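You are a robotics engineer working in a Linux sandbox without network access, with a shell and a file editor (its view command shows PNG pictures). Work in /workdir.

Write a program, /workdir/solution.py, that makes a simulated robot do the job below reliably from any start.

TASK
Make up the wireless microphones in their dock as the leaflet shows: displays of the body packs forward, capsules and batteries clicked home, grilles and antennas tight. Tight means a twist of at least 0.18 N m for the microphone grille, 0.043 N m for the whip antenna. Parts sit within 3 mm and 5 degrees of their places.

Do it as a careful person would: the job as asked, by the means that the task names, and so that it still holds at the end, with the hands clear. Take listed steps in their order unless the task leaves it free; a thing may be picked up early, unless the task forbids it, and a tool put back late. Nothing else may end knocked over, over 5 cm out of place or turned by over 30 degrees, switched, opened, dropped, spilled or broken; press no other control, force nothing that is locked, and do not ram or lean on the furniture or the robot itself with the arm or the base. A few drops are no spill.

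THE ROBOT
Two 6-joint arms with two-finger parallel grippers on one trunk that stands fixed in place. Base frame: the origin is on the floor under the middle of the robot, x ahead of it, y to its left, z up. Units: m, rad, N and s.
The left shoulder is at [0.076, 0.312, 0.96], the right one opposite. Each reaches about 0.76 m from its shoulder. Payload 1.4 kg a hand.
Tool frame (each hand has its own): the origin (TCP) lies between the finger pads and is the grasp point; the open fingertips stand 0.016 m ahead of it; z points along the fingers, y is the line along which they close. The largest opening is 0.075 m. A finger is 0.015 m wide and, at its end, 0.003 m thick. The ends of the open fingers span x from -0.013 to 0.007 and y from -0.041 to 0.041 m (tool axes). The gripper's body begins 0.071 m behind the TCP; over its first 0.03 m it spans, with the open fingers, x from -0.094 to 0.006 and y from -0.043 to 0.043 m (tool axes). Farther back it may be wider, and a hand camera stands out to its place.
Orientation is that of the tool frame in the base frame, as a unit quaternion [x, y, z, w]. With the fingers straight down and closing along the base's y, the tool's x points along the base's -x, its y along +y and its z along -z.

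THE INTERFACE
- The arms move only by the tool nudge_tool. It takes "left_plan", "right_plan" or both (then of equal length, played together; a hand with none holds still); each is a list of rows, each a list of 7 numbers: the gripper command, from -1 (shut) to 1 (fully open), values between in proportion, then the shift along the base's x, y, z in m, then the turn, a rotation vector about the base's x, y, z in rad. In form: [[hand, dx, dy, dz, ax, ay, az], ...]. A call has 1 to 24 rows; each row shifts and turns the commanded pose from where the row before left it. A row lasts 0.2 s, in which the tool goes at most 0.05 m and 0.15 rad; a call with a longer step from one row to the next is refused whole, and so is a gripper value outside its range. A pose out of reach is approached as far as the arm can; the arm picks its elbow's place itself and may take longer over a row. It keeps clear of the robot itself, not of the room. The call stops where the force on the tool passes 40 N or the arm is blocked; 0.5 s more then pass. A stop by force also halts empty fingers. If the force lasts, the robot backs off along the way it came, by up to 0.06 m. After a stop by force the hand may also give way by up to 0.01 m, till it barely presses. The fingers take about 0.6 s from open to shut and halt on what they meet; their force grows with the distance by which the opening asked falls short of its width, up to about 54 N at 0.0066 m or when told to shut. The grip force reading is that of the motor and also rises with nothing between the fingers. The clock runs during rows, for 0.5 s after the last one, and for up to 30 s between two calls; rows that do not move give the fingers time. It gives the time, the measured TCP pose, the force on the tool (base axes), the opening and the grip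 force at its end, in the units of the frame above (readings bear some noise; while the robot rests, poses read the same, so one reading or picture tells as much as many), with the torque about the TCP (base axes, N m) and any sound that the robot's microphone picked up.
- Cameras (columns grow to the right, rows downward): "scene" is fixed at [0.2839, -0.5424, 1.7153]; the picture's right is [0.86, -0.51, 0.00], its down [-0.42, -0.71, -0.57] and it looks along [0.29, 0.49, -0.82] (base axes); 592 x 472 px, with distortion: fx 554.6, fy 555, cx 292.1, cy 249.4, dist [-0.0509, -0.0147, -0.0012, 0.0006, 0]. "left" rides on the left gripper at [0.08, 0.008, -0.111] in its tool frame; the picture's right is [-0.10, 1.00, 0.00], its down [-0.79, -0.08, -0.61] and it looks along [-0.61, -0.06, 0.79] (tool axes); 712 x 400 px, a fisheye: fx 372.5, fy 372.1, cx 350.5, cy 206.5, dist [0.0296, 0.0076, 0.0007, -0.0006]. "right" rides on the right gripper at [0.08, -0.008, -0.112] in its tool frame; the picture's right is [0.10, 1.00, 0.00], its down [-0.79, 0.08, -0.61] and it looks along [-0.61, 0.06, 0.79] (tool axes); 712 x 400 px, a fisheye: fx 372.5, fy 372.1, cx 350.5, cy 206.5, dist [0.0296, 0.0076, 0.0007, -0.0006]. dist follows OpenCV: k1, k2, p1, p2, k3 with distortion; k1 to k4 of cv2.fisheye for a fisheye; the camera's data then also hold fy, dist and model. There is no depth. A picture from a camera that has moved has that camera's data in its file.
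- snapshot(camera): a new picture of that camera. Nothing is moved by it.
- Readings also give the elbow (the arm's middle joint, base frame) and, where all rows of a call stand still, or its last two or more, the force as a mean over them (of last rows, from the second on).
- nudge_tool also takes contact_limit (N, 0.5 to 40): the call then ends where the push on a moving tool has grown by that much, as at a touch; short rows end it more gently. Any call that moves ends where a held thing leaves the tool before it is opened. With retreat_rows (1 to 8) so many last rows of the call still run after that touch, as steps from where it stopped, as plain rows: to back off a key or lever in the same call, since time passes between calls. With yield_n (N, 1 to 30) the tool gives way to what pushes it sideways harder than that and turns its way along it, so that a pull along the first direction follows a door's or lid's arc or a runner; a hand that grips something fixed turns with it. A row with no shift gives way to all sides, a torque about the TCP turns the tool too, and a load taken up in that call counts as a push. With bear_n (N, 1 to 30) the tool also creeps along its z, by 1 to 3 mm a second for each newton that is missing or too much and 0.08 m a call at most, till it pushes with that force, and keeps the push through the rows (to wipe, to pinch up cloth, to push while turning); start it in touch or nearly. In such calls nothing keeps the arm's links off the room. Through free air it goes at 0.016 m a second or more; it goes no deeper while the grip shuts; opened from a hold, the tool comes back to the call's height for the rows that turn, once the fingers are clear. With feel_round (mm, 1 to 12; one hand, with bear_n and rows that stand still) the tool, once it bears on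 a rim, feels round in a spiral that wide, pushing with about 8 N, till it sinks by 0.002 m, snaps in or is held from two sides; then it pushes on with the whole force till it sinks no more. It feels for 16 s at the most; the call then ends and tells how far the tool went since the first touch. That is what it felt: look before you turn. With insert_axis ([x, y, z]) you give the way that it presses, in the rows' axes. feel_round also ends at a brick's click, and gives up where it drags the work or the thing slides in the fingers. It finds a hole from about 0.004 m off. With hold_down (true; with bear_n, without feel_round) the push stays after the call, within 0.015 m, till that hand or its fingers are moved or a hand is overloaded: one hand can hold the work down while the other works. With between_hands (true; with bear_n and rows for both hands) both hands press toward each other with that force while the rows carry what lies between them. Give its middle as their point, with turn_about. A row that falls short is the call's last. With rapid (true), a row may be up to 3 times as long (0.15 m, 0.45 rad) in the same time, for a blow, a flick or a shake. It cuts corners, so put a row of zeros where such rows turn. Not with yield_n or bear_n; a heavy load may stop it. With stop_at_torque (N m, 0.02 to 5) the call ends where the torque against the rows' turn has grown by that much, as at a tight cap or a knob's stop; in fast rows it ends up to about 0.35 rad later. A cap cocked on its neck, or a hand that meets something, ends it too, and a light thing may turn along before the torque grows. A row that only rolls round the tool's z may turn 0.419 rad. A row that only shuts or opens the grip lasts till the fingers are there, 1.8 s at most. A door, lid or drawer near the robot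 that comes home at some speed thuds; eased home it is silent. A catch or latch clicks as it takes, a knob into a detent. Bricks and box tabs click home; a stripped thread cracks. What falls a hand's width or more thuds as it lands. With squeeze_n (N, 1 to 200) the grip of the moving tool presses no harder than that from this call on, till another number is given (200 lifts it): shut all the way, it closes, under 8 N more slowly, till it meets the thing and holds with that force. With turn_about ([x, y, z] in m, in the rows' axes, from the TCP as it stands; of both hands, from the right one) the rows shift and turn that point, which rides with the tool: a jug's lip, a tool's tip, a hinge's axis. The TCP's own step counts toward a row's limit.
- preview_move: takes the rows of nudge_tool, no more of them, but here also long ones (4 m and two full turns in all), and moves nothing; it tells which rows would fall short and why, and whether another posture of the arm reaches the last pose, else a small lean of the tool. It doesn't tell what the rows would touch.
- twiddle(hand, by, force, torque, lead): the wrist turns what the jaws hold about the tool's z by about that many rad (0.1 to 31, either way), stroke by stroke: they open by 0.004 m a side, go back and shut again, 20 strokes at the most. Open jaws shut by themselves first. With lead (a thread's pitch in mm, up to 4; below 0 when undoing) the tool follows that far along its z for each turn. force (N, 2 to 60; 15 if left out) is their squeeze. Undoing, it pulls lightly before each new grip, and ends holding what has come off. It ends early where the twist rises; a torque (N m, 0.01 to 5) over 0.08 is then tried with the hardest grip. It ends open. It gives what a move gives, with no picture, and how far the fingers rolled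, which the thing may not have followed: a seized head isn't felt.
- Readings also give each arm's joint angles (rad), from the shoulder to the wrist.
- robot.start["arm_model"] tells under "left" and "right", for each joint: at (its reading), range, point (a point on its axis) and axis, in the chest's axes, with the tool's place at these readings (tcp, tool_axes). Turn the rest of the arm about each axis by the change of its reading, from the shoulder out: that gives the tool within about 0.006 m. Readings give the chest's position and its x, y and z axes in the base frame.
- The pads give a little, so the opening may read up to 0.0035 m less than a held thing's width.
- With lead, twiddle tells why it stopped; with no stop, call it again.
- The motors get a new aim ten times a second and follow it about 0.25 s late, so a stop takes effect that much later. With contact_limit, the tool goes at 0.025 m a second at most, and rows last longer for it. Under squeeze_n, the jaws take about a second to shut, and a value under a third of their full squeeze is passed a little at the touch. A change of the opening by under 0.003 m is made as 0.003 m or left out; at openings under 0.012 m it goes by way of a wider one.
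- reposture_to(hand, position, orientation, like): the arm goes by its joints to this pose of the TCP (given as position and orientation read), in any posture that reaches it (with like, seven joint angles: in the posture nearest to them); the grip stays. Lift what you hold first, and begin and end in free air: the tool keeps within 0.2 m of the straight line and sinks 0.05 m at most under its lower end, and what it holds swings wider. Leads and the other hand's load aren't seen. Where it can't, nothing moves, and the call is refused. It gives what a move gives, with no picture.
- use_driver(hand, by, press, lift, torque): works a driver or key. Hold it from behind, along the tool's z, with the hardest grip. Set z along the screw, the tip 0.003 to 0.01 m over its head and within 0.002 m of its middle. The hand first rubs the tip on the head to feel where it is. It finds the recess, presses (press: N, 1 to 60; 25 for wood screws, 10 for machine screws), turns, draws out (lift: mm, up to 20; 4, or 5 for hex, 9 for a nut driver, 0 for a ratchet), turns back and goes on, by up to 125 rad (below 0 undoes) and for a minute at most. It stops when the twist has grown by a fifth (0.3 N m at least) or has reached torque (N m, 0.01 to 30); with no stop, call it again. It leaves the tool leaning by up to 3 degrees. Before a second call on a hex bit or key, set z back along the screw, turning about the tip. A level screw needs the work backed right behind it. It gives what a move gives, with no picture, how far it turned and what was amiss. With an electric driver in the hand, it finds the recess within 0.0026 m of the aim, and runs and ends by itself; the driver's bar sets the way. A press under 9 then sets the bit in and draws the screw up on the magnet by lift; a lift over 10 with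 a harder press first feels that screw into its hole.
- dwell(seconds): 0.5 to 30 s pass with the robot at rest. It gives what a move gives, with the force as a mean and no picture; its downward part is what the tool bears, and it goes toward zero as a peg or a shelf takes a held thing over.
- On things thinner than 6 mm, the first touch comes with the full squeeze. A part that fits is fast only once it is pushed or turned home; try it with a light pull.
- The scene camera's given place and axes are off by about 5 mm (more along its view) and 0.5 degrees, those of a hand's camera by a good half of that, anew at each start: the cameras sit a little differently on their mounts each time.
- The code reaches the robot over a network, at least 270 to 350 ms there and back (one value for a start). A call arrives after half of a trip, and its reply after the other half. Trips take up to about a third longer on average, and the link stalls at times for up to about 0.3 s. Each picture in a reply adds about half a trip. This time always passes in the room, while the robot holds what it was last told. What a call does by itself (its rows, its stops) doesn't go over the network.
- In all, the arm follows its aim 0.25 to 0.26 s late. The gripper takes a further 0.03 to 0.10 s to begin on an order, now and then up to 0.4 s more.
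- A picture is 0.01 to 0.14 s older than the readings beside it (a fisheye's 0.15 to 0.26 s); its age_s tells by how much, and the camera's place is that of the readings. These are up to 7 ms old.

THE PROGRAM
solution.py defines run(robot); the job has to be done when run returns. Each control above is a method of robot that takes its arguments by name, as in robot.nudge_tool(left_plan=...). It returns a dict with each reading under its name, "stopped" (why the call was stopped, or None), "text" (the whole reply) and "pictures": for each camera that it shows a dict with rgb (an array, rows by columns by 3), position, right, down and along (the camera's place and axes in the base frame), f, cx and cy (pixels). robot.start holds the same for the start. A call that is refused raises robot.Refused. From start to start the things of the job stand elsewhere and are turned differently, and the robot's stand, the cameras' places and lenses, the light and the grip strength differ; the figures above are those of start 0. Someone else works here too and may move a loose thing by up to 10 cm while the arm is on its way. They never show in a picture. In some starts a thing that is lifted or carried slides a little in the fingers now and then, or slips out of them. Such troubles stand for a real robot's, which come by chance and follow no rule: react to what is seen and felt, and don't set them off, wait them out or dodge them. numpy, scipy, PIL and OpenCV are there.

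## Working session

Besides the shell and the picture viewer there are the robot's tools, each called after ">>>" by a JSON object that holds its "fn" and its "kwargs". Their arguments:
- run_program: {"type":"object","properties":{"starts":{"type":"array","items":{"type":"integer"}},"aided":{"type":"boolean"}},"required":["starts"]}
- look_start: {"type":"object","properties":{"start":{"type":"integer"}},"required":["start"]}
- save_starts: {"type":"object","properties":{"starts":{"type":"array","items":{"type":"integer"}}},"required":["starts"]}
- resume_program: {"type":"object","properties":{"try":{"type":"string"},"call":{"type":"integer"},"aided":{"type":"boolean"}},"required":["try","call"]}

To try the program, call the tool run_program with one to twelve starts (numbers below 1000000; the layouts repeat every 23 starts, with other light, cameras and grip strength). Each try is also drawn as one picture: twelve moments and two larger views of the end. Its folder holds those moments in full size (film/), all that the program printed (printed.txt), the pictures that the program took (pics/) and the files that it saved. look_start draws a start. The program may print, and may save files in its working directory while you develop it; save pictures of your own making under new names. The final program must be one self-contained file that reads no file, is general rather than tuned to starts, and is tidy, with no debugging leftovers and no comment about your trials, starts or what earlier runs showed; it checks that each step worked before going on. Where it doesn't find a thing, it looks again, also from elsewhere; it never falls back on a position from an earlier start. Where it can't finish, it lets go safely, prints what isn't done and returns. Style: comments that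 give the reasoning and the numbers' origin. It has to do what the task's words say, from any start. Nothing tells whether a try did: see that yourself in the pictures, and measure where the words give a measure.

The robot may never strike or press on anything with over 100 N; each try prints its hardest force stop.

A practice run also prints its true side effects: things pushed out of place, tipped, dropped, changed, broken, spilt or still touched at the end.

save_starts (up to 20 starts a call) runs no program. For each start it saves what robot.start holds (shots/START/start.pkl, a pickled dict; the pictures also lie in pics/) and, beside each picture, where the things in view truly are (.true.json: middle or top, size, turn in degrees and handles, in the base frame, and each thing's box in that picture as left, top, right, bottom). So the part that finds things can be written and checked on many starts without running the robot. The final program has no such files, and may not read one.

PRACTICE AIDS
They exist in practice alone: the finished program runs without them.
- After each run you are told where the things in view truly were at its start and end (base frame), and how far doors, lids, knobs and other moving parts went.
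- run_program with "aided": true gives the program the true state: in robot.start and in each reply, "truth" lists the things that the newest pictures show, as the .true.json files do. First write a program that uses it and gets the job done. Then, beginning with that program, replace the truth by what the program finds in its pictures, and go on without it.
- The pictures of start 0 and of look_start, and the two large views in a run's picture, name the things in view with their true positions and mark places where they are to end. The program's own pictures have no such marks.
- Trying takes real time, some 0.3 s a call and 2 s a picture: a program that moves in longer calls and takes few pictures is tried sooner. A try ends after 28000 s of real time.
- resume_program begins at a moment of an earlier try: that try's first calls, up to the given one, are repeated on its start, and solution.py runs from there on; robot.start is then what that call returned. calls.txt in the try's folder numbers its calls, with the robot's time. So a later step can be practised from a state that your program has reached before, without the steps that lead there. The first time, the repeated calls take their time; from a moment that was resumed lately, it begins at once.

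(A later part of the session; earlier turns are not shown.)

```bash
cd /workdir && export OPENBLAS_NUM_THREADS=1 PYTHONPATH=$PYTHONPATH:dev; python3 - <<'E'
from ed import *
edit('src/b_shapes.py',("BATTERY: [lying(7, 0, np.pi / 2)]}","BATTERY: [lying(7, 0, np.pi / 2), UPRIGHT]}"),("BATTERY: [UPRIGHT, upside_down(BATTERY)","BATTERY: [upside_down(BATTERY)"))
edit('src/f_plan.py',("def hardest_push(",'''def toll_for(thing, T):
    """The cost of putting a thing down in a pose. A battery that stands on its end tips easily."""
    return 1.2 + 2.5 * (thing.shape is BATTERY and T[2, 2] > 0.9)


def hardest_push('''))
edit('src/g_skills.py',("T, toll=1.2) for T","T, toll=toll_for(thing, T)) for T"),("@ T, grasps=grasp) for T in poses]","@ T, grasps=grasp, toll=toll_for(thing, T)) for T in poses]"))
edit('src/d_arm.py',("def levers(",'''class NoWay(Trouble):
    """No plan was found. Only a new look could change that."""


def levers('''))
edit('src/i_job.py',("raise Trouble('no hand reaches its place')","raise NoWay('no hand reaches its place')"),("raise Trouble('no grasp brings it","raise NoWay('no grasp brings it"),
("        for _ in range(ATTEMPTS):\n","        attempts = ATTEMPTS\n        while attempts > 0:\n"),
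("""                print('%s: %s' % (seat.name, trouble))
""","""                print('%s: %s' % (seat.name, trouble))
                attempts -= 3 if isinstance(trouble, NoWay) else 1
"""),("ATTEMPTS = 6","ATTEMPTS = 8"))
between('src/h_making_way.py',"    def make_way(",None,'''    def make_way(self, things, seat):
        """Move a part that stands in the way, else one of the things itself, else the dock. Gives whether anything was done."""
        world, dock = self.world, seat.base.root

        def grasp_cost(thing):
            return min(Station(world, thing, thing.T, **options).check().cost.min() + toll
                       for options, toll in (({}, 0), (SKEWED, 2)))

        def drag_cost(thing):
            cost = grasp_cost(thing)
            return cost if cost < NO else 5 + self.plan_drag(thing, partial(grasp_cost, thing), PART_PULLS[:2])[0]

        def dock_is_in_the_way(thing):
            with world.supposing({t: None for t in world.things if t.root is dock}):
                return drag_cost(thing) < NO

        for thing in things:
            for part in self.blockers(thing, seat):
                self.clear_up(part)
                spots = np.array([thing.middle, seat.at(0)[:3, 3]])[:, :2]
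                if self.relocate(part, [T for T in world.places(part) if np.linalg.norm(T[:2, 3] - spots, axis=1).min() > 0.22]):
                    return True
        return any(self.relocate(thing, [T for T in world.places(thing) if np.linalg.norm(T[:3, 3] - thing.middle) > 0.1])
                   or self.drag(thing, partial(grasp_cost, thing), PART_PULLS)
                   or (dock_is_in_the_way(thing) and self.drag(dock, partial(drag_cost, thing), DOCK_PULLS))
                   for thing in things if thing.loose)
''')
edit('src/h_making_way.py',("SKEWS, SKEW_GAP = np.array([-45, -30, -15, 15, 30, 45]) * DEG, 26 * MM","SKEWED = {'gap': 26 * MM, 'skews': np.array([-45, -30, -15, 15, 30, 45]) * DEG}"),("{'gap': SKEW_GAP, 'skews': SKEWS}):","SKEWED):"),
("thing.name, options, cost.min())","thing.name, list(options), '%.1f' % cost.min(), self.world.arms[a].side, TILTS[g % len(TILTS)] / DEG, g // len(TILTS), start.cost[a, :, g].argmin())"))
E
sed -i "s/{'gap':SKEW_GAP,'skews':SKEWS}/SKEWED/" dev/t41.py
dev/build.sh dev/full.py; python3 dev/lint.py; cat > dev/dryall.sh <<'E'
#!/bin/sh
# results appear in /tmp/dry.txt as they come
cd /workdir; O=""; L=""; for a in "$@"; do case $a in -*) O="$O $a";; *) L="$L $a";; esac; done; L=${L:-$(seq 0 22)}; : > /tmp/dry.txt
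echo $L | tr ' ' '\n' | xargs -P2 -I{} sh -c "timeout 500 python3 dev/dry.py $O {} >> /tmp/dry.txt 2>&1 || echo L{} TIMEOUT >> /tmp/dry.txt"; echo END >> /tmp/dry.txt
cut -c1-${W:-500} /tmp/dry.txt | sort -V
E
timeout 570 dev/dryall.sh 0 3 11 4 10 2 >/dev/null; cut -c1-600 /tmp/dry.txt
```

```text
L0 cpu 111 t 2498 looks 235: HIT beige pack -13 at 12/26 in withdraw<back_off<let_go<leave_in |   relocate battery [] 1.
L3 cpu 147 t 2210 looks 224:   relocate beige pack []
L11 cpu 89 t 2088 looks 216: 
L4 cpu 120 t 2162 looks 225:   drag left tilt 30 roll -15 [590.5 305.4 773.2] [-140.    0.    0.] [-138.4   -2.7    0.     0.    -0.    99.4] - | HIT dock -4 at 1/2 in go<drag<bring_within_reach<take_up
L10 cpu 75 t 2085 looks 207:   relocate beige pack []
L2 cpu 92 t 2246 looks 224:   drag left tilt 30 roll 68 [613.2  30.3 773.1] [  0. 140.   0.] [ -2.  139.2   0.   -0.   -0.   68.8] - | HIT dock -3 at 1/2 in go<drag<<genexpr><make_way |   drag right tilt 59 roll -69 [729.1  17.1 747.8] [-77.3 -20.7   0. ] [-77.3 -20.7   0.    0.   -0.   -0.1] -
END
```

```bash
cd /workdir && export OPENBLAS_NUM_THREADS=1 PYTHONPATH=$PYTHONPATH:dev; cat > /tmp/a.py <<'E'
import dry
from dry import *
stub(); S.v=True
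job,w=surveyed(0); S.w,S.log,S.hidden,S.rng=w,[],{},np.random.default_rng(0)
old=Hands.back_off
def bo(h,a):
    T=a.T; q=a.line(T@shift(0,0,-BACK_OFF),T); r=w.room(a,q,a.width)
    if r.min()<-.003: print('BO',a.width,r*1e3,q/DEG,T[:3,2],[ (t.name,place(inverse(t.T),T[:3,3])*1e3) for t in w.things if 'pack' in t.name],sep='\n'); raise SystemExit
    old(h,a)
Hands.back_off=bo
job.work()
E
timeout 300 python3 /tmp/a.py | tail -18 | cut -c1-200
```

```text
   weight grille [0.3]
   strokes right tilt 100 cost 4.1 [45. 95. 50.]
== CH3 black pack  t=1155
  legs [('right', 60, 10, 0.6, 2.1), ('right', 70, 1, 2.4, 2.4)]
   weight black pack [0.8]
  legs [('right', 70, 1, 1.2, 2.4)]
   weight black pack [0.8]
BO
0.07150000000000001
[-4.  -9.  -9.7 -5.5  0.8  4.6]
[[ 22.5  72.2  54.8 -14.6   2.2   3.5]
 [ 22.4  69.1  60.5 -17.1   2.3   3.5]
 [ 22.4  66.2  65.5 -19.3   2.3   3.5]
 [ 22.3  63.6  70.1 -21.3   2.3   3.5]
 [ 22.3  61.1  74.4 -23.1   2.4   3.4]
 [ 22.2  58.7  78.5 -24.7   2.4   3.4]]
[ 0.9  0.4 -0.3]
[('beige pack', array([-148.3, -106.8,   74.6])), ('black pack', array([ 0. , -7. , 64.7]))]
```

```bash
cd /workdir && export OPENBLAS_NUM_THREADS=1 PYTHONPATH=$PYTHONPATH:dev; python3 - <<'E'
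from ed import *
edit('src/f_plan.py',("shift(0, 0, lift) @ tools])","shift(0, 0, lift) @ tools, tools @ shift(0, 0, -BACK_OFF / 2)])"),
("np.zeros((2, 3) + usable.shape","np.zeros((2, 4) + usable.shape"),
("enumerate((self.T, self.T, None))","enumerate((self.T, self.T, None, self.T))"),("(3, 2, 1)[stop]","(3, 2, 1, 0)[stop]"))
edit('src/h_fitting.py',("""        \"\"\"How far the hand can follow the thing into its seat, the way that it lies in the fingers now.\"\"\"
        q = arm.joints(self.tool_for(arm, seat.at(seat.fit.stops) @ spin))
        clear = (joint_room(q) > 0) & (self.world.room(arm, q, arm.width, low=True) > -MM)
        if not clear.any():
            raise Trouble('the %s has turned in the hand' % arm.load.name)
        return seat.fit.stops[clear.argmax()]
""","""        \"\"\"How far the hand can follow the thing into its seat and still back off, the way that it lies in the fingers now.\"\"\"
        tools = self.tool_for(arm, seat.at(seat.fit.stops) @ spin)
        there, *after = ((joint_room(q) > 0) & (self.world.room(arm, q, arm.width, low=True) > -MM)
                         for q in arm.joints(tools @ shift(0, 0, -BACK_OFF * np.array([[0], [0.5], [1]]))))
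        if not there.any():
            raise Trouble('the %s has turned in the hand' % arm.load.name)
        return seat.fit.stops[np.argmax(there * (1 + sum(after)))]
"""))
edit('dev/dbg.py',("[4200]","[5200]"))
E
dev/build.sh dev/full.py; python3 dev/lint.py;  timeout 570 dev/dryall.sh 0 15 20 10 >/dev/null; cut -c1-600 /tmp/dry.txt; df -h /workdir | tail -1; du -sh runs
```

```text
L0 cpu 180 t 2552 looks 240:   relocate beige pack [] |   relocate battery [] 1.
L15 cpu 249 t 6232 looks 891:   relocate grille [] 0.9 |   relocate antenna [] 1. | CH2 blue ring: the antenna lay askew in the hand |   relocate antenna [] 1. | CH3 antenna: it is nowhere to be seen | CH4 antenna: it is nowhere to be seen | not done: CH3 antenna | not done: CH4 antenna
L20 cpu 158 t 2224 looks 217:   relocate capsule ['gap |   relocate battery ['gap
L10 cpu 106 t 2085 looks 207:   relocate beige pack []
END
/dev/vda        252G  8.3G   73G  11% /
6.7G	runs
```

```bash
cd /workdir && export OPENBLAS_NUM_THREADS=1 PYTHONPATH=$PYTHONPATH:dev; python3 - <<'E'
from ed import *
between('src/h_making_way.py',"    def relocate(","    def hooks(",'''    def relocate(self, thing, spots, distance):
        """Put a loose thing down so far from these spots, if need be by a grasp that isn't square to it. Gives whether it could be."""
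        world = self.world
        places = [T for T in world.places(thing) if np.linalg.norm((T[:3, 3] - spots)[:, :2], axis=1).min() > distance]
        stops = [Station(world, thing, shift(0, 0, 5 * MM) @ T, toll=toll_for(thing, T)) for T in places]
        for options in ({}, {'gap': RELEASE_GAP}, SKEWED) * bool(stops):
            start = Station(world, thing, thing.T, **options).check()
            while (cost := start.best() + start.grasps.cost + [stop.best() for stop in stops]).min() < NO:
                s, a, g = np.unravel_index(cost.argmin(), cost.shape)
                if stops[s].checked:
                    print('  relocate', thing.name, list(options), '%.1f' % cost.min(), world.arms[a].side, TILTS[g % len(TILTS)] / DEG, g // len(TILTS), start.cost[a, :, g].argmin())  # DEV
                    self.pick(world.arms[a], thing, start, g)
                    self.set_aside(world.arms[a], places)
                    return True
                stops[s].check()
        return False

    def move_blocker(self, thing, seat, shapes):
        """Put aside one of the fewest parts of these shapes that keep a thing from its seat. Gives whether there was one."""
        def works_without(parts):
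            with self.world.supposing(dict.fromkeys(parts)):
                return self.plan(thing, seat)

        def distance(part):
            return np.linalg.norm(part.middle - spots, axis=1).min()

        spots = np.array([thing.middle, seat.at(0)[:3, 3]])
        parts = [t for t in self.world.things if t.loose and t.shape in shapes and t is not thing and distance(t) < 0.3]
        if not works_without(parts):
            return False
        for part in sorted(parts, key=distance, reverse=True):
            if len(parts) > 1 and works_without(set(parts) - {part}):
                parts.remove(part)
        return any(self.clear_up(part) or self.relocate(part, spots, 0.22) for part in parts)

''')
between('src/h_making_way.py',"        for thing in things:\n            for part in self.blockers",None,'''        # An antenna is hard to take up from the table, so it leaves its holder only as the last resort.
        remedies = (lambda thing: self.move_blocker(thing, seat, set(GRASPS) - {ANTENNA}),
                    lambda thing: self.relocate(thing, thing.middle[None], 0.1),
                    lambda thing: self.drag(thing, partial(grasp_cost, thing), PART_PULLS),
                    lambda thing: dock_is_in_the_way(thing) and self.drag(dock, partial(drag_cost, thing), DOCK_PULLS),
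                    lambda thing: self.move_blocker(thing, seat, GRASPS))
        return any(remedy(thing) for remedy in remedies for thing in things if thing.loose)
''')
edit('src/i_job.py',("        for _ in range(4):\n            loose =","        for _ in range(6):\n            loose ="))
E
dev/build.sh dev/full.py; python3 dev/lint.py;  timeout 570 dev/dryall.sh 15 20 3 >/dev/null; cut -c1-600 /tmp/dry.txt
```

```text
L20 cpu 169 t 2224 looks 217:   relocate capsule ['gap |   relocate battery ['gap
L15 cpu 239 t 2074 looks 219:   relocate grille [] 2.8 |   drag right tilt 0 roll -43 [ 352.8 -226.5  773.1] [ -0. -40.   0.] [ -7.5 -31.8   0.    0.   -0.   99.3] - | HIT dock -3 at 2/3 in go<drag<<lambda><<genexpr> |   relocate black pack []
L3 cpu 192 t 2210 looks 224:   relocate beige pack []
END
```

```bash
cd /workdir && rm -rf dev/src_050 && cp -r src dev/src_050 && cp solution.py dev/solution_050.py
```

```text
(no output)
```

>>> {"fn": "run_program", "kwargs": {"starts": [94,96,112,107,95,102], "aided": true}}

```text
start 94: the program ran to its end; ended at 3845 s after 1800 calls; force stops 0; side effects: none; picture: runs/050_start94/film.png
truly, at the start (base frame, m): charging dock middle [0.59, 0.06, 0.765], turned -90.0 degrees; microphone handle middle [0.564, 0.298, 0.758], turned -88.0 degrees; red channel ring middle [0.718, 0.011, 0.748], turned 158.0 degrees; microphone handle middle [0.519, 0.397, 0.758], turned -81.0 degrees; blue channel ring middle [0.455, 0.032, 0.748], turned -74.0 degrees; black body pack middle [0.473, -0.136, 0.786], turned 44.0 degrees; beige body pack middle [0.673, -0.353, 0.786], turned -172.0 degrees; microphone capsule middle [0.398, 0.265, 0.752], turned -59.0 degrees; microphone grille middle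 [0.483, 0.099, 0.77], turned 19.0 degrees; microphone capsule middle [0.389, 0.088, 0.752], turned 58.0 degrees; microphone grille middle [0.499, 0.217, 0.77], turned 88.0 degrees; whip antenna middle [0.594, -0.179, 0.788], turned -89.0 degrees; slim battery middle [0.438, -0.272, 0.749], turned 68.0 degrees; whip antenna middle [0.594, -0.219, 0.788], turned -89.0 degrees; slim battery middle [0.411, -0.051, 0.749], turned 40.0 degrees
truly, at the end (base frame, m): charging dock middle [0.584, 0.058, 0.765], turned -92.0 degrees; microphone handle middle [0.596, 0.179, 0.834], turned -83.0 degrees; red channel ring middle [0.718, 0.011, 0.748], turned 158.0 degrees; microphone handle middle [0.593, 0.104, 0.834], turned 48.0 degrees; blue channel ring middle [0.592, 0.104, 0.893], turned 104.0 degrees; black body pack middle [0.593, 0.028, 0.796], turned -92.0 degrees; beige body pack middle [0.589, -0.054, 0.796], turned -92.0 degrees; microphone capsule middle [0.596, 0.179, 0.921], turned -139.0 degrees; microphone grille middle [0.593, 0.104, 0.927], turned 171.0 degrees; microphone grille middle [0.499, 0.217, 0.77], turned 88.0 degrees; whip antenna middle [0.59, 0.006, 0.876], turned -34.0 degrees; slim battery middle [0.587, -0.045, 0.817], turned 88.0 degrees; whip antenna middle [0.586, -0.076, 0.876], turned -53.0 degrees; slim battery middle [0.591, 0.037, 0.818], turned 87.0 degrees
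t=3845 calls=1800 looks=319 undone=['CH1 red ring', 'CH1 grille']

start 96: the program ran to its end; ended at 3967 s after 2287 calls; force stops 0; side effects: none; picture: runs/050_start96/film.png
truly, at the start (base frame, m): charging dock middle [0.561, 0.292, 0.765], turned 9.0 degrees; microphone handle middle [0.511, 0.409, 0.758], turned -88.0 degrees; red channel ring middle [0.585, 0.532, 0.748], turned 86.0 degrees; microphone handle middle [0.491, 0.476, 0.758], turned -93.0 degrees; blue channel ring middle [0.461, -0.004, 0.748], turned 73.0 degrees; black body pack middle [0.398, -0.281, 0.786], turned -139.0 degrees; beige body pack middle [0.552, 0.041, 0.786], turned 100.0 degrees; microphone capsule middle [0.416, 0.08, 0.752], turned -6.0 degrees; microphone grille middle [0.625, 0.164, 0.77], turned 43.0 degrees; microphone capsule middle [0.483, 0.127, 0.752], turned -147.0 degrees; microphone grille middle [0.686, 0.063, 0.77], turned 79.0 degrees; whip antenna middle [0.519, -0.074, 0.788], turned -106.0 degrees; slim battery middle [0.497, -0.314, 0.749], turned -37.0 degrees; whip antenna middle [0.507, -0.113, 0.788], turned -106.0 degrees; slim battery middle [0.357, -0.108, 0.749], turned -76.0 degrees; parts holder middle [0.501, -0.134, 0.75], turned -106.0 degrees
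truly, at the end (base frame, m): charging dock middle [0.527, 0.329, 0.765], turned 26.0 degrees; microphone handle middle [0.414, 0.283, 0.834], turned -124.0 degrees; red channel ring middle [0.414, 0.283, 0.893], turned -35.0 degrees; microphone handle middle [0.483, 0.316, 0.834], turned -94.0 degrees; blue channel ring middle [0.484, 0.317, 0.893], turned 33.0 degrees; black body pack middle [0.55, 0.351, 0.796], turned 26.0 degrees; beige body pack middle [0.552, 0.041, 0.786], turned 100.0 degrees; microphone grille middle [0.414, 0.283, 0.927], turned -66.0 degrees; microphone grille middle [0.483, 0.316, 0.927], turned 1.0 degrees; whip antenna middle [0.571, 0.359, 0.876], turned -96.0 degrees; slim battery middle [0.497, -0.314, 0.749], turned -37.0 degrees; whip antenna middle [0.507, -0.113, 0.788], turned -106.0 degrees; slim battery middle [0.543, 0.346, 0.818], turned 26.0 degrees
t=3966 calls=2287 looks=431 undone=['CH4 beige pack', 'CH4 antenna', 'CH4 battery']

start 112: the program ran to its end; ended at 4415 s after 2336 calls; force stops 0; side effects: none; picture: runs/050_start112/film.png
truly, at the start (base frame, m): charging dock middle [0.581, 0.122, 0.765], turned -58.0 degrees; microphone handle middle [0.392, 0.238, 0.758], turned -35.0 degrees; red channel ring middle [0.316, -0.004, 0.748], turned -78.0 degrees; microphone handle middle [0.284, 0.257, 0.758], turned -41.0 degrees; blue channel ring middle [0.331, 0.084, 0.748], turned 136.0 degrees; black body pack middle [0.39, 0.1, 0.786], turned -46.0 degrees; beige body pack middle [0.386, -0.058, 0.786], turned 72.0 degrees; microphone capsule middle [0.185, 0.094, 0.752], turned -147.0 degrees; microphone grille middle [0.625, -0.144, 0.77], turned 108.0 degrees; microphone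 capsule middle [0.295, 0.118, 0.752], turned -123.0 degrees; microphone grille middle [0.433, 0.007, 0.77], turned 132.0 degrees; whip antenna middle [0.484, -0.137, 0.788], turned -40.0 degrees; slim battery middle [0.736, -0.276, 0.749], turned 46.0 degrees; whip antenna middle [0.515, -0.163, 0.788], turned -40.0 degrees; slim battery middle [0.651, -0.237, 0.749], turned 133.0 degrees; leaflet middle [0.716, 0.295, 0.875], turned -48.0 degrees
truly, at the end (base frame, m): charging dock middle [0.584, 0.12, 0.765], turned -58.0 degrees; microphone handle middle [0.526, 0.228, 0.834], turned -125.0 degrees; red channel ring middle [0.526, 0.227, 0.893], turned -53.0 degrees; microphone handle middle [0.567, 0.163, 0.834], turned 49.0 degrees; blue channel ring middle [0.566, 0.163, 0.893], turned -152.0 degrees; black body pack middle [0.608, 0.099, 0.796], turned -58.0 degrees; beige body pack middle [0.651, 0.029, 0.796], turned -58.0 degrees; microphone grille middle [0.567, 0.163, 0.927], turned -67.0 degrees; microphone grille middle [0.526, 0.228, 0.927], turned -177.0 degrees; whip antenna middle [0.618, 0.08, 0.876], turned -8.0 degrees; slim battery middle [0.758, -0.278, 0.749], turned 90.0 degrees; whip antenna middle [0.661, 0.01, 0.876], turned -9.0 degrees; slim battery middle [0.602, 0.106, 0.817], turned 122.0 degrees
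t=4415 calls=2336 looks=388 undone=['CH4 battery']

start 107: the program ran to its end; ended at 2871 s after 1516 calls; force stops 0; side effects: none; picture: runs/050_start107/film.png
truly, at the start (base frame, m): charging dock middle [0.436, -0.158, 0.765], turned -146.0 degrees; microphone handle middle [0.255, 0.036, 0.758], turned -78.0 degrees; red channel ring middle [0.468, 0.209, 0.748], turned 139.0 degrees; microphone handle middle [0.273, 0.153, 0.758], turned -68.0 degrees; blue channel ring middle [0.207, -0.271, 0.748], turned 158.0 degrees; black body pack middle [0.215, -0.157, 0.786], turned 22.0 degrees; beige body pack middle [0.522, -0.498, 0.786], turned -92.0 degrees; microphone capsule middle [0.202, -0.064, 0.752], turned 176.0 degrees; microphone grille middle [0.201, -0.425, 0.77], turned 84.0 degrees; microphone capsule middle [0.467, 0.017, 0.752], turned 92.0 degrees; microphone grille middle [0.208, -0.553, 0.77], turned 128.0 degrees; whip antenna middle [0.295, -0.349, 0.788], turned -64.0 degrees; slim battery middle [0.49, -0.349, 0.749], turned -61.0 degrees; whip antenna middle [0.313, -0.385, 0.788], turned -64.0 degrees; slim battery middle [0.294, -0.544, 0.749], turned -57.0 degrees; parts holder middle [0.322, -0.405, 0.75], turned -64.0 degrees
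truly, at the end (base frame, m): charging dock middle [0.433, -0.159, 0.765], turned -146.0 degrees; microphone handle middle [0.539, -0.097, 0.834], turned 28.0 degrees; red channel ring middle [0.539, -0.098, 0.893], turned -89.0 degrees; microphone handle middle [0.476, -0.14, 0.834], turned 24.0 degrees; blue channel ring middle [0.476, -0.141, 0.893], turned 28.0 degrees; black body pack middle [0.415, -0.185, 0.796], turned -146.0 degrees; beige body pack middle [0.347, -0.231, 0.796], turned -146.0 degrees; microphone grille middle [0.539, -0.097, 0.927], turned 15.0 degrees; microphone grille middle [0.476, -0.14, 0.927], turned -85.0 degrees; whip antenna middle [0.395, -0.196, 0.876], turned -35.0 degrees; slim battery middle [0.421, -0.178, 0.817], turned 34.0 degrees; whip antenna middle [0.327, -0.241, 0.876], turned 113.0 degrees; slim battery middle [0.353, -0.224, 0.818], turned 34.0 degrees; parts holder middle [0.322, -0.402, 0.75], turned -65.0 degrees
t=2871 calls=1516 looks=253 undone=[]

start 95: the program crashed; ended at 5201 s after 3487 calls; force stops 0; side effects: none; picture: runs/050_start95/film.png
truly, at the start (base frame, m): charging dock middle [0.642, 0.121, 0.765], turned 86.0 degrees; microphone handle middle [0.46, 0.366, 0.758], turned -86.0 degrees; red channel ring middle [0.51, 0.25, 0.748], turned 64.0 degrees; microphone handle middle [0.556, 0.433, 0.758], turned -90.0 degrees; blue channel ring middle [0.404, 0.129, 0.748], turned -90.0 degrees; black body pack middle [0.47, -0.362, 0.786], turned 95.0 degrees; beige body pack middle [0.506, -0.11, 0.786], turned -92.0 degrees; microphone capsule middle [0.36, 0.279, 0.752], turned 128.0 degrees; microphone grille middle [0.501, 0.149, 0.77], turned -154.0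 degrees; microphone capsule middle [0.638, -0.118, 0.752], turned -93.0 degrees; microphone grille middle [0.512, 0.039, 0.77], turned -79.0 degrees; whip antenna middle [0.43, -0.126, 0.788], turned -90.0 degrees; slim battery middle [0.373, 0.039, 0.749], turned -54.0 degrees; whip antenna middle [0.43, -0.166, 0.788], turned -90.0 degrees; slim battery middle [0.352, -0.103, 0.749], turned -136.0 degrees; parts holder middle [0.43, -0.188, 0.75], turned -90.0 degrees
truly, at the end (base frame, m): charging dock middle [0.642, 0.122, 0.765], turned 86.0 degrees; microphone handle middle [0.626, 0.001, 0.834], turned 2.0 degrees; red channel ring middle [0.626, 0.001, 0.893], turned 108.0 degrees; microphone handle middle [0.631, 0.077, 0.834], turned 22.0 degrees; blue channel ring middle [0.632, 0.077, 0.893], turned -5.0 degrees; black body pack middle [0.634, 0.153, 0.796], turned 85.0 degrees; beige body pack middle [0.64, 0.235, 0.796], turned 85.0 degrees; microphone grille middle [0.631, 0.077, 0.927], turned -59.0 degrees; microphone grille middle [0.626, 0.001, 0.927], turned -41.0 degrees; whip antenna middle [0.638, 0.174, 0.876], turned -29.0 degrees; slim battery middle [0.642, 0.225, 0.842], turned 85.0 degrees; whip antenna middle [0.644, 0.256, 0.876], turned -22.0 degrees; slim battery middle [0.352, -0.103, 0.749], turned -136.0 degrees; leaflet middle [0.844, 0.214, 0.875], turned -83.0 degrees
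time cap

start 102: the program ran to its end; ended at 3777 s after 1982 calls; force stops 0; side effects: radio aerial0 on the floor; radio pack beige on the floor; picture: runs/050_start102/film.png
truly, at the start (base frame, m): charging dock middle [0.621, -0.055, 0.765], turned -78.0 degrees; microphone handle middle [0.491, 0.155, 0.758], turned -87.0 degrees; red channel ring middle [0.356, 0.215, 0.748], turned -162.0 degrees; microphone handle middle [0.524, 0.266, 0.758], turned -98.0 degrees; blue channel ring middle [0.373, -0.008, 0.748], turned 79.0 degrees; black body pack middle [0.623, -0.322, 0.786], turned -32.0 degrees; beige body pack middle [0.504, -0.131, 0.786], turned -88.0 degrees; microphone capsule middle [0.356, 0.094, 0.752], turned 89.0 degrees; microphone grille middle [0.399, -0.141, 0.77], turned -8.0 degrees; microphone capsule middle [0.374, -0.243, 0.752], turned -33.0 degrees; microphone grille middle [0.483, 0.017, 0.77], turned 13.0 degrees; whip antenna middle [0.408, -0.348, 0.788], turned -90.0 degrees; slim battery middle [0.479, -0.252, 0.749], turned -169.0 degrees; whip antenna middle [0.408, -0.388, 0.788], turned -90.0 degrees; slim battery middle [0.613, -0.544, 0.749], turned 6.0 degrees; parts holder middle [0.409, -0.41, 0.75], turned -90.0 degrees
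truly, at the end (base frame, m): charging dock middle [0.621, -0.057, 0.765], turned -78.0 degrees; microphone handle middle [0.603, 0.065, 0.834], turned -168.0 degrees; red channel ring middle [0.603, 0.065, 0.893], turned 141.0 degrees; microphone handle middle [0.619, -0.01, 0.834], turned -59.0 degrees; blue channel ring middle [0.619, -0.01, 0.893], turned 121.0 degrees; black body pack middle [0.637, -0.084, 0.796], turned -77.0 degrees; beige body pack middle [0.192, -0.244, 0.025], turned -118.0 degrees; microphone grille middle [0.619, -0.01, 0.927], turned -2.0 degrees; microphone grille middle [0.603, 0.065, 0.927], turned -15.0 degrees; whip antenna middle [0.112, -0.226, 0.044], turned -109.0 degrees; slim battery middle [0.633, -0.076, 0.818], turned 103.0 degrees; whip antenna middle [0.64, -0.106, 0.876], turned 33.0 degrees; slim battery middle [0.501, -0.289, 0.749], turned 91.0 degrees; parts holder middle [0.408, -0.411, 0.75], turned -89.0 degrees
t=3777 calls=1982 looks=418 undone=['CH4 antenna', 'CH4 battery']
```

```bash
cd /workdir
export OPENBLAS_NUM_THREADS=1 PYTHONPATH=$PYTHONPATH:dev; cat dev/log.py dev/seg.sh; python3 dev/log.py 050_start102 050_start95 2>&1 | cut -c1-1500
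```

```text
# python3 dev/log.py RUN : headlines and troubles of a run, repeated ones once
import sys,glob,re
for run in sys.argv[1:]:
    seen={}; out=''; n=0; extra=''
    for l in open(sorted(glob.glob(f'/workdir/runs/{run}*/dbg.txt'))[-1]):
        l=l.rstrip(); m=re.search(r'\[(\d+)\]',l[:22]); n=int(m[1]) if m else n
        if l.startswith('=='):
            m=re.match(r'== (.*?)  t=(\d+)',l); head=m[1].replace('CH','').replace(' ','')[:5]
            out+=' %s@%s'%(head,m[2]) if head not in out[-14:] else '+'
        elif 'short by' in l: extra=' {%s}'%re.search(r'row \d+: (.*?)[;(]',l)[1][-22:]
        elif 'heard' in l and 'snap' not in l and 'click' not in l: out+=' <%d %s>'%(n,re.search(r'heard: (\w+)',l)[1])
        elif l and not l.startswith((' ','CHECK')):
            k=re.sub(r'\(hand on.*|; the comm.*|stopped in row \d+ \(\w+ hand\): ','',l.split(': ',1)[-1] if not l.startswith('not') else l).replace('the ','')[:60]+extra; extra=''
            if k in seen: out+=' #%d[%d]'%(seen[k],n)
            else: seen[k]=len(seen); out+='\n  #%d[%d] %s;'%(seen[k],n,k)
    print(run,out)
#!/bin/sh
# dev/seg.sh RUN 'pattern' before after [nth] : squeezed log lines round a match
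f=$(ls -d /workdir/runs/$1*/dbg.txt | tail -1); n=$(grep -n -- "$2" $f | sed -n "${5:-1}p" | cut -d: -f1)
sed -n "$((n-$3)),$((n+$4))p" $f | sed -E 's/ +/ /g; s/\[ /[/g; s/ [0-9.]+s / /' | cut -c1-${W:-150}
050_start102  thedo@0 1hand@89 2hand@162 1redr@266 2blue@341 1caps@413 2caps@491 1gril@571 2gril@963 3blac@1416
  #0[812] right arm did not get where it was sent; 3blac@1487 #0[820] 3blac@1503 #0[825] 3blac@1517 #0[830] 3blac@1530 #0[835] 3blac@1544 #0[840] 3blac@1557 #0[845] 3blac@1572 #0[850] 4beig@1586 4ante@1654
  #1[1009] antenna has turned in hand;
  #2[1014] a pose is out of reach of right arm; 4ante@1827 #0[1044] 4ante@1886
  #3[1070] beige pack is not where it was thought to be; 4ante@1950 #3[1142] 4ante@2087 <1173 thud>
  #4[1176] antenna is gone from its place;
  #5[1176] no hand reaches its place; 4ante@2146 #3[1291] 4batt@2448 #3[1388] 4batt@2592 #3[1417] 4batt@2648 #3[1439] 4batt@2691 #3[1467] 4batt@2748 #3[1492] 4batt@2800 #3[1514] 4batt@2842
  #6[1535] right arm would come too near robot itself {uld meet the other arm}; 4batt@2891
  #7[1610] right arm was stopped: held thing left tool;
  #8[1610] battery slipped out of right hand; 3blac@3080 3ante@3167 4ante@3522 #5[1836] 4ante@3528 #5[1839] 4ante@3528 #5[1840] 3batt@3528 4batt@3714 #5[1953] 4batt@3729 #5[1960] 4batt@3729 #5[1961]
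  #9[1980] not done: CH4 antenna;
  #10[1980] not done: CH4 battery;
050_start95  thedo@0 1hand@92 2hand@167 1redr@258 2blue@330 1caps@393 2caps@485
  #0[331] right arm was stopped: held thing left tool;
  #1[331] capsule slipped out of right hand; 2caps@600
  #2[338] capsule is gone from its place; 2caps@630
  #3[359] capsule lies otherwise than planned for; 2caps@698 1gril@828 2gril@1233 3blac@1635 4beig@1750 3ante@1900 4ante@2316 3batt@2710
  #4[1682] CH3 battery did not go in; 3batt@3055 #4[1889] 3batt@3300 #4[2113] 3batt@3565 #4[2353] 3batt@3847 #4[2592] 3batt@4130 #4[2828] 3batt@4410 #4[3039] 3batt@4660 #4[3259]
  #5[3275] held thing left tool;
  #6[3275] battery slipped out of left hand; 4batt@4931
```

```bash
cd /workdir && export OPENBLAS_NUM_THREADS=1 PYTHONPATH=$PYTHONPATH:dev; W=220 dev/seg.sh 050_start102 'CH3 black pack  t' 0 22; cat dev/t24.py; python3 dev/t24.py 050_start102 800 830 | cut -c1-200
```

```text
== CH3 black pack t=1416
 look 127 [788] right -battery
 relocate beige pack [] 2.2 right 29.999999999999996 10 0
 look 128 [792] right 
 look 129 [795] right poor:blue ring 14/0.54, beige pack 238/0.57 
 look 130 [799] right poor:beige pack 281/0.28 
 look 131 [802] right poor:beige pack 217/0.33 
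 weight beige pack [0.2]
 [812] surprise [4.6 4.8 31.7 24. -21.2 -4.1] q [71. 51.5 204.3 8.2 0.6 1.5] F [3.1 0.6 -3.1]
CH3 black pack: the right arm did not get where it was sent
 look 132 [817] scene +battery
== CH3 black pack t=1487
 legs [('right', 70, 1, 1.7, 1.7)]
 [820] surprise [9.3 -9.8 12.4 -42.6 -15.4 -7.3] q [-42.9 101.5 130.7 46.8 127.2 -116.5] F [-6.2 5.3 2.4]
CH3 black pack: the right arm did not get where it was sent
 look 133 [823] scene 
== CH3 black pack t=1503
 legs [('right', 70, 1, 1.7, 1.7)]
 [825] surprise [10.3 -8.9 12.1 -41.2 -1.5 -0.6] q [-43.2 100.1 134.3 41.7 127.5 -114.6] F [0.6 -1.6 0.2]
CH3 black pack: the right arm did not get where it was sent
 look 134 [828] scene 
== CH3 black pack t=1517
 legs [('right', 70, 1, 1.7, 1.7)]
# python3 dev/t24.py RUN first last : calls with pose, force, and the aim's lead
from offline import *
G=load(); globals().update(G); import builtins; print=builtins.print
np.set_printoptions(precision=0,suppress=True,linewidth=200)
def q_of(r,side):
    a,m=r[side+'_joint angles'],1 if side=='left' else -1
    return np.array([-m*a[0],a[1],a[3],a[4],m*(a[5]-np.pi/2),-m*a[6]])
def T_of(r,side): return pose(Rotation.from_quat(r[side+'_orientation']).as_matrix(),r[side+'_position'])
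if __name__=='__main__':
  d=sorted(glob.glob(f'runs/{sys.argv[1]}*'))[-1]; start,log=read_log(d); a,b=map(int,sys.argv[2:4]); aim={s:T_of(start,s) for s in BASE}
  for n,name,kw,r,look in log:
    if n>b: break
    if name=='preview_move': continue
    if name!='nudge_tool':
        if n>=a: print(n,'look',look,kw['camera'])
        continue
    side='left' if 'left_plan' in kw else 'right'; rows=np.array(kw[side+'_plan'])
    for row in rows: aim[side]=moved(aim[side],row[1:])
    T=T_of(r,side)
    if r['stopped']: aim[side]=T
    if n>=a: print(n,side[0],len(rows),'g%.2f'%rows[-1,0],'w%.1f'%(r[side+'_width']*1e3),'p',T[:3,3]*1e3,'q',q_of(r,side)*100,'lead',(joints_for(side,aim[side])-joints_for(side,T))*1e3,'F',np.array(r[side+'_contact_force']),r['stopped'] or '',r.get('heard') or '','SHORT' if 'short' in r['text'] else '')
801 r 12 g-1.00 w23.7 p [396.  -2. 832.] q [ 71.  49. 187.  22.   2.   4.] lead [ -1. -22.   1.  -8.  10.   1.] F [ 4.  3. -1.]   
802 look 131 right
803 r 3 g-1.00 w23.4 p [395.  -2. 830.] q [ 72.  49. 188.  20.   2.   4.] lead [  0.  54.  17. -69.  17.   1.] F [-6. -6. 14.]   
804 r 1 g-1.00 w23.4 p [396.   2. 830.] q [ 72.  50. 189.  18.   3.   4.] lead [ -2.  80.  17. -71.  14.  -2.] F [-7. -6. 20.]   
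805 r 1 g-1.00 w23.1 p [398.   2. 830.] q [ 71.  50. 189.  18.   3.   4.] lead [ -5.  98.  22. -80.   2. -14.] F [-9. -6. 22.]   
806 r 1 g-1.00 w23.1 p [399.   2. 830.] q [ 71.  50. 189.  17.   3.   4.] lead [ -8. 113.  23. -79.  -1. -15.] F [-11.  -8.  26.]   
807 r 1 g-1.00 w23.1 p [400.   3. 829.] q [ 71.  51. 188.  17.   3.   4.] lead [ -9. 121.  32. -90.  -3. -14.] F [-12.  -9.  27.]   
809 r 4 g-1.00 w23.1 p [400.   3. 825.] q [ 72.  52. 188.  16.   3.   4.] lead [ -11.  141.   42. -112.   -2.  -16.] F [-12. -11.  32.]   
810 r 1 g-0.01 w37.2 p [398.  -8. 766.] q [ 71.  65. 192.   4.   1.   2.] lead [-3.  7. -1. 17. 15.  3.] F [-0. -0.  1.]   
812 r 5 g-0.01 w37.2 p [371. -30. 786.] q [ 71.  52. 204.   8.   1.   2.] lead [ -1. -19.  -1.  18.   4.  -8.] F [ 3.  1. -3.]   
814 r 24 g-0.01 w37.2 p [ 237. -485. 1039.] q [-80. -15. 172. 126.  -1.  -0.] lead [ -3.  -1. -10.   1.   8.  -4.] F [ 1. -1.  0.]   
816 r 1 g-0.01 w37.2 p [ 236. -484. 1028.] q [-80. -16. 177. 123.  -1.  -0.] lead [ -1.  -1. -12.   0.   7.  -4.] F [ 2. -2.  1.]   
817 look 132 scene
818 r 1 g1.00 w74.9 p [ 236. -484. 1029.] q [-80. -16. 177. 122.  -1.  -0.] lead [ -2.   4. -14.   5.   9.  -5.] F [ 3. -1.  2.]   
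820 r 17 g1.00 w74.9 p [ 579. -375.  818.] q [ -43.  102.  131.   47.  127. -116.] lead [  3.  27. -48.  43.  16. -23.] F [-6.  5.  2.]   
822 r 17 g1.00 w74.9 p [ 234. -477. 1056.] q [-80. -19. 169. 130.   1.   0.] lead [ -0.   0. -10.   9.  -4.   6.] F [2. 0. 0.]   
823 look 133 scene
825 r 17 g1.00 w74.9 p [ 578. -376.  818.] q [ -43.  100.  134.   42.  127. -115.] lead [  4.  21. -36.  37.  10. -19.] F [ 1. -2.  0.]   
827 r 17 g1.00 w74.9 p [ 231. -477. 1055.] q [-80. -20. 170. 130.   0.   0.] lead [  3.   5. -13.  12.  -7.   6.] F [ 2. -2.  2.]   
828 look 134 scene
830 r 17 g1.00 w74.9 p [ 578. -376.  817.] q [ -43.  100.  134.   42.  127. -114.] lead [  5.  18. -35.  30.   9. -20.] F [-2.  2.  2.]   
```

```bash
cd /workdir && export OPENBLAS_NUM_THREADS=1 PYTHONPATH=$PYTHONPATH:dev; python3 dev/ovs.py 050_start102 2 0.5 - 128 129 130 131; python3 dev/t24.py 050_start102 788 801 | cut -c1-200; cat dev/t34.py; python3 dev/t34.py 050_start102 'beige pack' 127 128 129 130 131 132
```

```text
788 look 127 right
789 r 1 g0.28 w47.8 p [ 567. -332.  883.] q [   2.   64.  142.   62.   -5. -101.] lead [ -9.  17. -33.  21.  12. -16.] F [-2.  1. -1.]   
791 r 8 g0.28 w47.8 p [ 506. -164.  854.] q [  18.   76.  128.   99.   56. -137.] lead [  0.  17. -30.  29.  12. -23.] F [-1. -1.  1.]   
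792 look 128 right
794 r 4 g0.28 w47.8 p [ 503. -143.  823.] q [  23.   81.  134.   88.   56. -133.] lead [  2.  19. -18.  19.   8.  -4.] F [-0.  0.  2.]   
795 look 129 right
796 r 2 g0.28 w47.8 p [ 502. -131.  804.] q [  25.   84.  136.   81.   56. -130.] lead [  0.  19. -17.  18.   8.   2.] F [-0. -0.  1.]   
797 r 3 g-1.00 w27.6 p [ 503. -131.  802.] q [  25.   84.  136.   79.   56. -130.] lead [ -0.  19. -24.  31.   8.  -3.] F [ 0. -1.  2.]   
798 r 3 g-1.00 w23.7 p [ 504. -130.  833.] q [  25.   80.  131.   89.   56. -130.] lead [  0. -12. -25.  20.   9.  -4.] F [ 1.  0. -2.]   
799 look 130 right
801 r 12 g-1.00 w23.7 p [396.  -2. 832.] q [ 71.  49. 187.  22.   2.   4.] lead [ -1. -22.   1.  -8.  10.   1.] F [ 4.  3. -1.]   
# python3 dev/t34.py RUN name looks.. : estimated and true pose of a thing at these looks
import pickle,numpy as np,sys,glob
d0=sorted(glob.glob(f'/workdir/runs/{sys.argv[1]}*'))[-1]
for k in map(int,sys.argv[3:]):
    d=pickle.load(open(f'{d0}/ov/{k:03d}.pkl','rb'))
    print(k,d['side'],[((T[:3,3]*1e3).round().astype(int).tolist(),round(np.degrees(np.arctan2(T[1,0],T[0,0])))) for n,T in d['bodies'] if n==sys.argv[2]],[(t['centre'],t['yaw']) for t in d['truth'] or [] if sys.argv[2].split()[-1] in t['name']])
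127 right [([505, -127, 742], -88)] [([0.623, -0.322, 0.786], -32.0), ([0.504, -0.131, 0.786], -88.0)]
128 right [([505, -127, 742], -88)] [([0.623, -0.322, 0.786], -32.0), ([0.504, -0.131, 0.786], -88.0)]
129 right [([505, -128, 742], -88)] [([0.623, -0.322, 0.786], -32.0), ([0.504, -0.131, 0.786], -88.0)]
130 right [([505, -127, 772], -88)] [([0.623, -0.322, 0.786], -32.0), ([0.503, -0.126, 0.788], -89.0)]
131 right [([399, -1, 771], -140)] [([0.623, -0.322, 0.786], -32.0), ([0.402, -0.001, 0.787], -141.0)]
132 scene [([404, 5, 742], -140)] [([0.623, -0.322, 0.786], -32.0), ([0.405, -0.003, 0.787], -140.0)]
```

View /workdir/view/a.png

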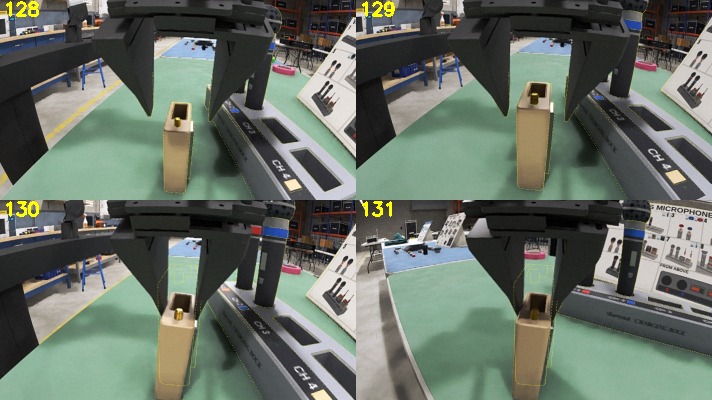

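```bash
cd /workdir && export OPENBLAS_NUM_THREADS=1 PYTHONPATH=$PYTHONPATH:dev; W=200 dev/seg.sh 050_start102 'CH4 antenna  t' 0 95 | grep -v "^ look [0-9]* \[[0-9]*\] [a-z]* $" | cut -c1-170
```

```text
== CH4 antenna t=1654
 legs [('right', 55, 5, 0.7, 0.9)]
 look 154 [906] right poor:beige pack 44/0.58 
 look 158 [922] right poor:handle 42/0.52 
 look 160 [927] right poor:beige pack 209/0.53 
 look 162 [932] right poor:beige pack 207/0.52 
 hop [0. 0.] lined up [2. 0.4 7.9 5.5 0.6 -4.9] antenn(661 -186 890 y-23 t1)
 set in [3.5 1.6 0.1 9.4 3.8 -4.8] antenn(663 -185 883 y-23 t2)
 look 163 [939] right poor:beige pack 207/0.54 
 look 165 [944] right poor:beige pack 205/0.54 
 hop [0. 0.] lined up [0.7 0. 3.6 1.8 9.6 19.3] antenn(661 -187 885 y-22 t2)
 set in [1.7 0.6 -1.3 3.2 6.8 17.9] antenn(662 -186 881 y-22 t3)
 look 166 [953] right poor:beige pack 174/0.54 
 look 167 [955] left poor:beige pack 124/0.47 
 look 168 [956] right poor:beige pack 174/0.58 
 look 170 [963] right poor:beige pack 181/0.55 
 look 172 [967] right poor:beige pack 182/0.53 
 look 173 [971] left poor:beige pack 150/0.35 
 look 174 [972] right poor:handle 12/0.42, beige pack 175/0.55 
 hop [1.1 0. ] lined up [-6.3 -2.2 -1.9 -20.3 -34.7 -48. ] antenn(676 -191 913 y-22 t9)
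 set in [-5.8 -1. -10.8 -16.9 -25.5 -43.2] antenn(677 -190 905 y-22 t10)
 look 175 [975] left poor:beige pack 155/0.38 
 look 176 [976] right poor:beige pack 179/0.55 
 seen [-9.1 -4.2 -3.5 -16.2 -23.5 -122.2] antenn(677 -190 903 y-22 t10) beige (661 -166 824 y-78 t10)
 look 177 [978] right poor:beige pack 180/0.50 
 look 178 [982] left poor:beige pack 168/0.58 
 look 179 [983] right poor:beige pack 189/0.17 
 look 180 [986] left poor:beige pack 167/0.52 
 look 181 [987] right poor:beige pack 180/0.52 
 look 182 [998] left poor:beige pack 144/0.49 
 look 183 [999] right poor:beige pack 180/0.46 
 look 184 [1008] left poor:beige pack 128/0.40 
 look 185 [1009] right poor:beige pack 219/0.47 
 hop [-0.5 1. ] lined up [-8.3 -4.4 -0.6 8.9 -47.1 -96.2] antenn(698 -206 931 y-18 t15)
CH4 antenna: the antenna has turned in the hand
 creep 0.0 to go 38.2 [-2.3 -1. -0. 1.6 11.3 -1.9] antenn(695 -207 932 y-18 t16)
 creep 0.5 to go 27.0 [0.7 -1.8 -0. 4.9 -8.8 -6.2] antenn(698 -207 943 y-18 t15)
 creep 0.2 to go 17.7 [-0.4 0.2 -0. 1.4 -3.4 1.2] antenn(697 -207 953 y-18 t15)
a pose is out of reach of the right arm
 look 187 [1019] right poor:beige pack 157/0.37 
 look 188 [1022] scene poor:beige pack 26/0.05 
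== CH4 antenna t=1827
 weight antenna [-0.]
 legs [('right', -45, 7, 0.6, 4.0), ('right', 90, 3, 1.9, 1.0)]
 [1044] surprise [-1.1 -7.2 -16.6 23.8 -30.3 -30.8] q [21.6 68.3 207.3 44.8 -75.2 -154.2] F [-4.3 7.1 14.7]
CH4 antenna: the right arm did not get where it was sent
 look 193 [1049] scene poor:beige pack 31/0.07 
== CH4 antenna t=1886
 legs [('right', 90, 3, 0.5, 1.0)]
 register 157 of 193, 1 of 1, doubt 13
 align [35.1 31. 33.1] [-0. -0.1 -0.3 0.2 -0.2 -0.2]
 look 197 [1064] right poor:beige pack 236/0.22 
 look 198 [1069] left poor:beige pack 144/0.14 
 register 159 of 192, 1 of 1, doubt 13
 align [32.4 30.1 32.9] [-0.8 -1.8 0.5 -7.2 -5.2 -0.9]
 look 199 [1070] right poor:beige pack 232/0.30 
CH4 antenna: the beige pack is not where it was thought to be
 register 159 of 193, 1 of 1, doubt 13
 align [36.9 31. 30.7] [-1.1 -2.3 0.9 -8.9 -5.2 -1.1]
 look 200 [1075] right poor:beige pack 229/0.25 
 look 201 [1078] scene poor:beige pack 28/0.16 
== CH4 antenna t=1950
 look 202 [1081] left poor:beige pack 140/0.35 
 look 203 [1086] left poor:beige pack 75/0.21 
 look 204 [1088] left poor:beige pack 76/0.21 
 align [38.4 30.1 31.6] [-0.2 -0.3 -0.2 0.6 -0.5 -0.2]
 look 205 [1091] right poor:beige pack 194/0.27 
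 look 206 [1094] left poor:beige pack 156/0.57 
 align [42.8 28.8 28.1] [-0.2 -0.3 -0.2 0.4 -0.9 -0.2]
 look 207 [1095] right poor:beige pack 215/0.34 
 register 71 of 141, 1 of 1, doubt 14
 register 91 of 165, 1 of 1, doubt 26
 align [43.1 35.1 36.7] [0. -0.1 -0.1 -0. -0.9 -0.1]
 look 209 [1100] right poor:beige pack 206/0.33 
 register 73 of 142, 1 of 1, doubt 8
 register 80 of 142, 1 of 1, doubt 15
 register 99 of 167, 1 of 1, doubt 27
```

```bash
cd /workdir && export OPENBLAS_NUM_THREADS=1 PYTHONPATH=$PYTHONPATH:dev; cat > dev/t43.py <<'E'
# t43.py RUN a b name.. : calls with tool position, force and the true pose of the nearest thing of each name
from t24 import *
d=sorted(glob.glob(f'runs/{sys.argv[1]}*'))[-1]; start,log=read_log(d); a,b=map(int,sys.argv[2:4])
for n,name,kw,r,look in log:
    if n>b: break
    if n<a or name=='preview_move': continue
    if name!='nudge_tool': print(n,'look',look,kw['camera']); continue
    side='left' if 'left_plan' in kw else 'right'; p=np.array(r[side+'_position']); s=''
    for nm in sys.argv[4:]:
        c=[t for t in r.get('truth') or [] if nm in t['name']]
        if c: t=min(c,key=lambda t:np.linalg.norm(p-t['centre'])); s+=' %s%s y%d t%d'%(nm[:3],np.array(t['centre'])*1e3,t['yaw'],t['tilt'])
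    print(n,side[0],len(kw[side+'_plan']),'w%.1f'%(r[side+'_width']*1e3),p*1e3,'F',np.array(r[side+'_contact_force']),s,r['stopped'] or '',r.get('heard') or '')
E
python3 dev/t43.py 050_start102 928 963 antenna beige | sed -E 's/ +/ /g; s/\[ /[/g; s/\.([] ])/\1/g'; python3 dev/ovs.py 050_start102 2 0.5 - 161 162 166 167
```

```text
928 r 2 w12.2 [657 -187 887] F [-2 -1 0] ant[663 -186 892] y-23 t1 bei[654 -165 796] y-78 t0 
929 r 2 w12.2 [656 -190 883] F [0 -1 1] ant[661 -187 889] y-23 t1 bei[654 -165 796] y-78 t0 
930 r 2 w12.2 [657 -190 884] F [-4 0 0] ant[662 -188 890] y-23 t1 bei[654 -165 796] y-78 t0 
931 look 161 left
932 look 162 right
933 r 2 w12.2 [656 -188 884] F [-5 -1 0] ant[662 -187 890] y-23 t1 bei[654 -165 796] y-78 t0 
934 r 2 w12.2 [656 -186 884] F [-3 -0 -0] ant[661 -186 890] y-23 t1 bei[654 -165 796] y-78 t0 
935 r 2 w12.2 [657 -185 877] F [-4 -2 1] ant[662 -185 883] y-23 t2 bei[654 -165 796] y-78 t0 
936 r 2 w12.2 [657 -185 877] F [-3 -0 2] ant[663 -185 883] y-23 t2 bei[654 -165 797] y-78 t0 
937 r 2 w12.2 [658 -185 877] F [-4 -0 2] ant[663 -185 883] y-23 t2 bei[654 -165 797] y-78 t0 
938 r 1 w12.2 [658 -186 884] F [3 1 -2] ant[663 -184 888] y-24 t2 bei[654 -165 796] y-78 t0 
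939 look 163 right
940 r 1 w12.2 [660 -185 889] F [4 2 -0] ant[664 -180 894] y-21 t1 bei[654 -165 796] y-78 t0 
941 r 1 w12.2 [659 -189 885] F [1 1 2] ant[663 -185 891] y-22 t1 bei[654 -165 796] y-78 t0 
942 r 1 w12.2 [658 -188 883] F [-4 -1 0] ant[662 -186 889] y-22 t2 bei[654 -165 796] y-78 t0 
943 look 164 left
944 look 165 right
945 r 2 w12.2 [653 -189 876] F [-4 -1 1] ant[658 -187 882] y-22 t3 bei[654 -165 797] y-78 t0 
946 r 2 w12.2 [658 -189 883] F [-4 0 1] ant[663 -186 889] y-22 t2 bei[654 -165 796] y-78 t0 
947 r 2 w12.2 [656 -188 880] F [2 -0 0] ant[661 -187 885] y-22 t2 bei[654 -165 796] y-78 t0 
948 r 2 w12.2 [656 -191 880] F [0 0 1] ant[661 -187 885] y-22 t2 bei[654 -165 796] y-78 t0 
949 r 2 w12.2 [656 -191 876] F [-2 -0 2] ant[660 -187 882] y-22 t3 bei[654 -165 797] y-78 t0 
950 r 2 w12.2 [657 -191 875] F [-6 0 3] ant[662 -186 881] y-22 t3 bei[655 -164 797] y-77 t2 
951 r 2 w12.2 [657 -190 875] F [-5 0 3] ant[662 -186 881] y-22 t3 bei[656 -164 797] y-78 t2 
952 r 1 w12.2 [656 -191 875] F [3 2 -4] ant[660 -187 879] y-22 t2 bei[655 -165 797] y-78 t2 
953 look 166 right
954 r 1 w12.2 [656 -192 886] F [-5 0 -2] ant[660 -188 891] y-23 t2 bei[655 -165 809] y-79 t2 
955 look 167 left
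956 look 168 right
957 r 2 w12.2 [657 -192 891] F [-3 -0 -2] ant[661 -188 895] y-23 t2 bei[656 -165 814] y-78 t2 
958 r 2 w12.2 [660 -192 897] F [2 1 -2] ant[664 -188 901] y-23 t3 bei[657 -165 820] y-78 t3 
959 r 2 w12.2 [661 -192 892] F [-2 1 0] ant[666 -188 897] y-23 t4 bei[657 -165 816] y-78 t4 
960 r 2 w12.0 [661 -192 889] F [2 1 0] ant[666 -188 895] y-23 t4 bei[657 -165 814] y-78 t4 
961 r 2 w12.0 [661 -192 891] F [5 1 -2] ant[665 -188 895] y-23 t4 bei[657 -165 814] y-78 t4 
962 look 169 left
963 look 170 right
```

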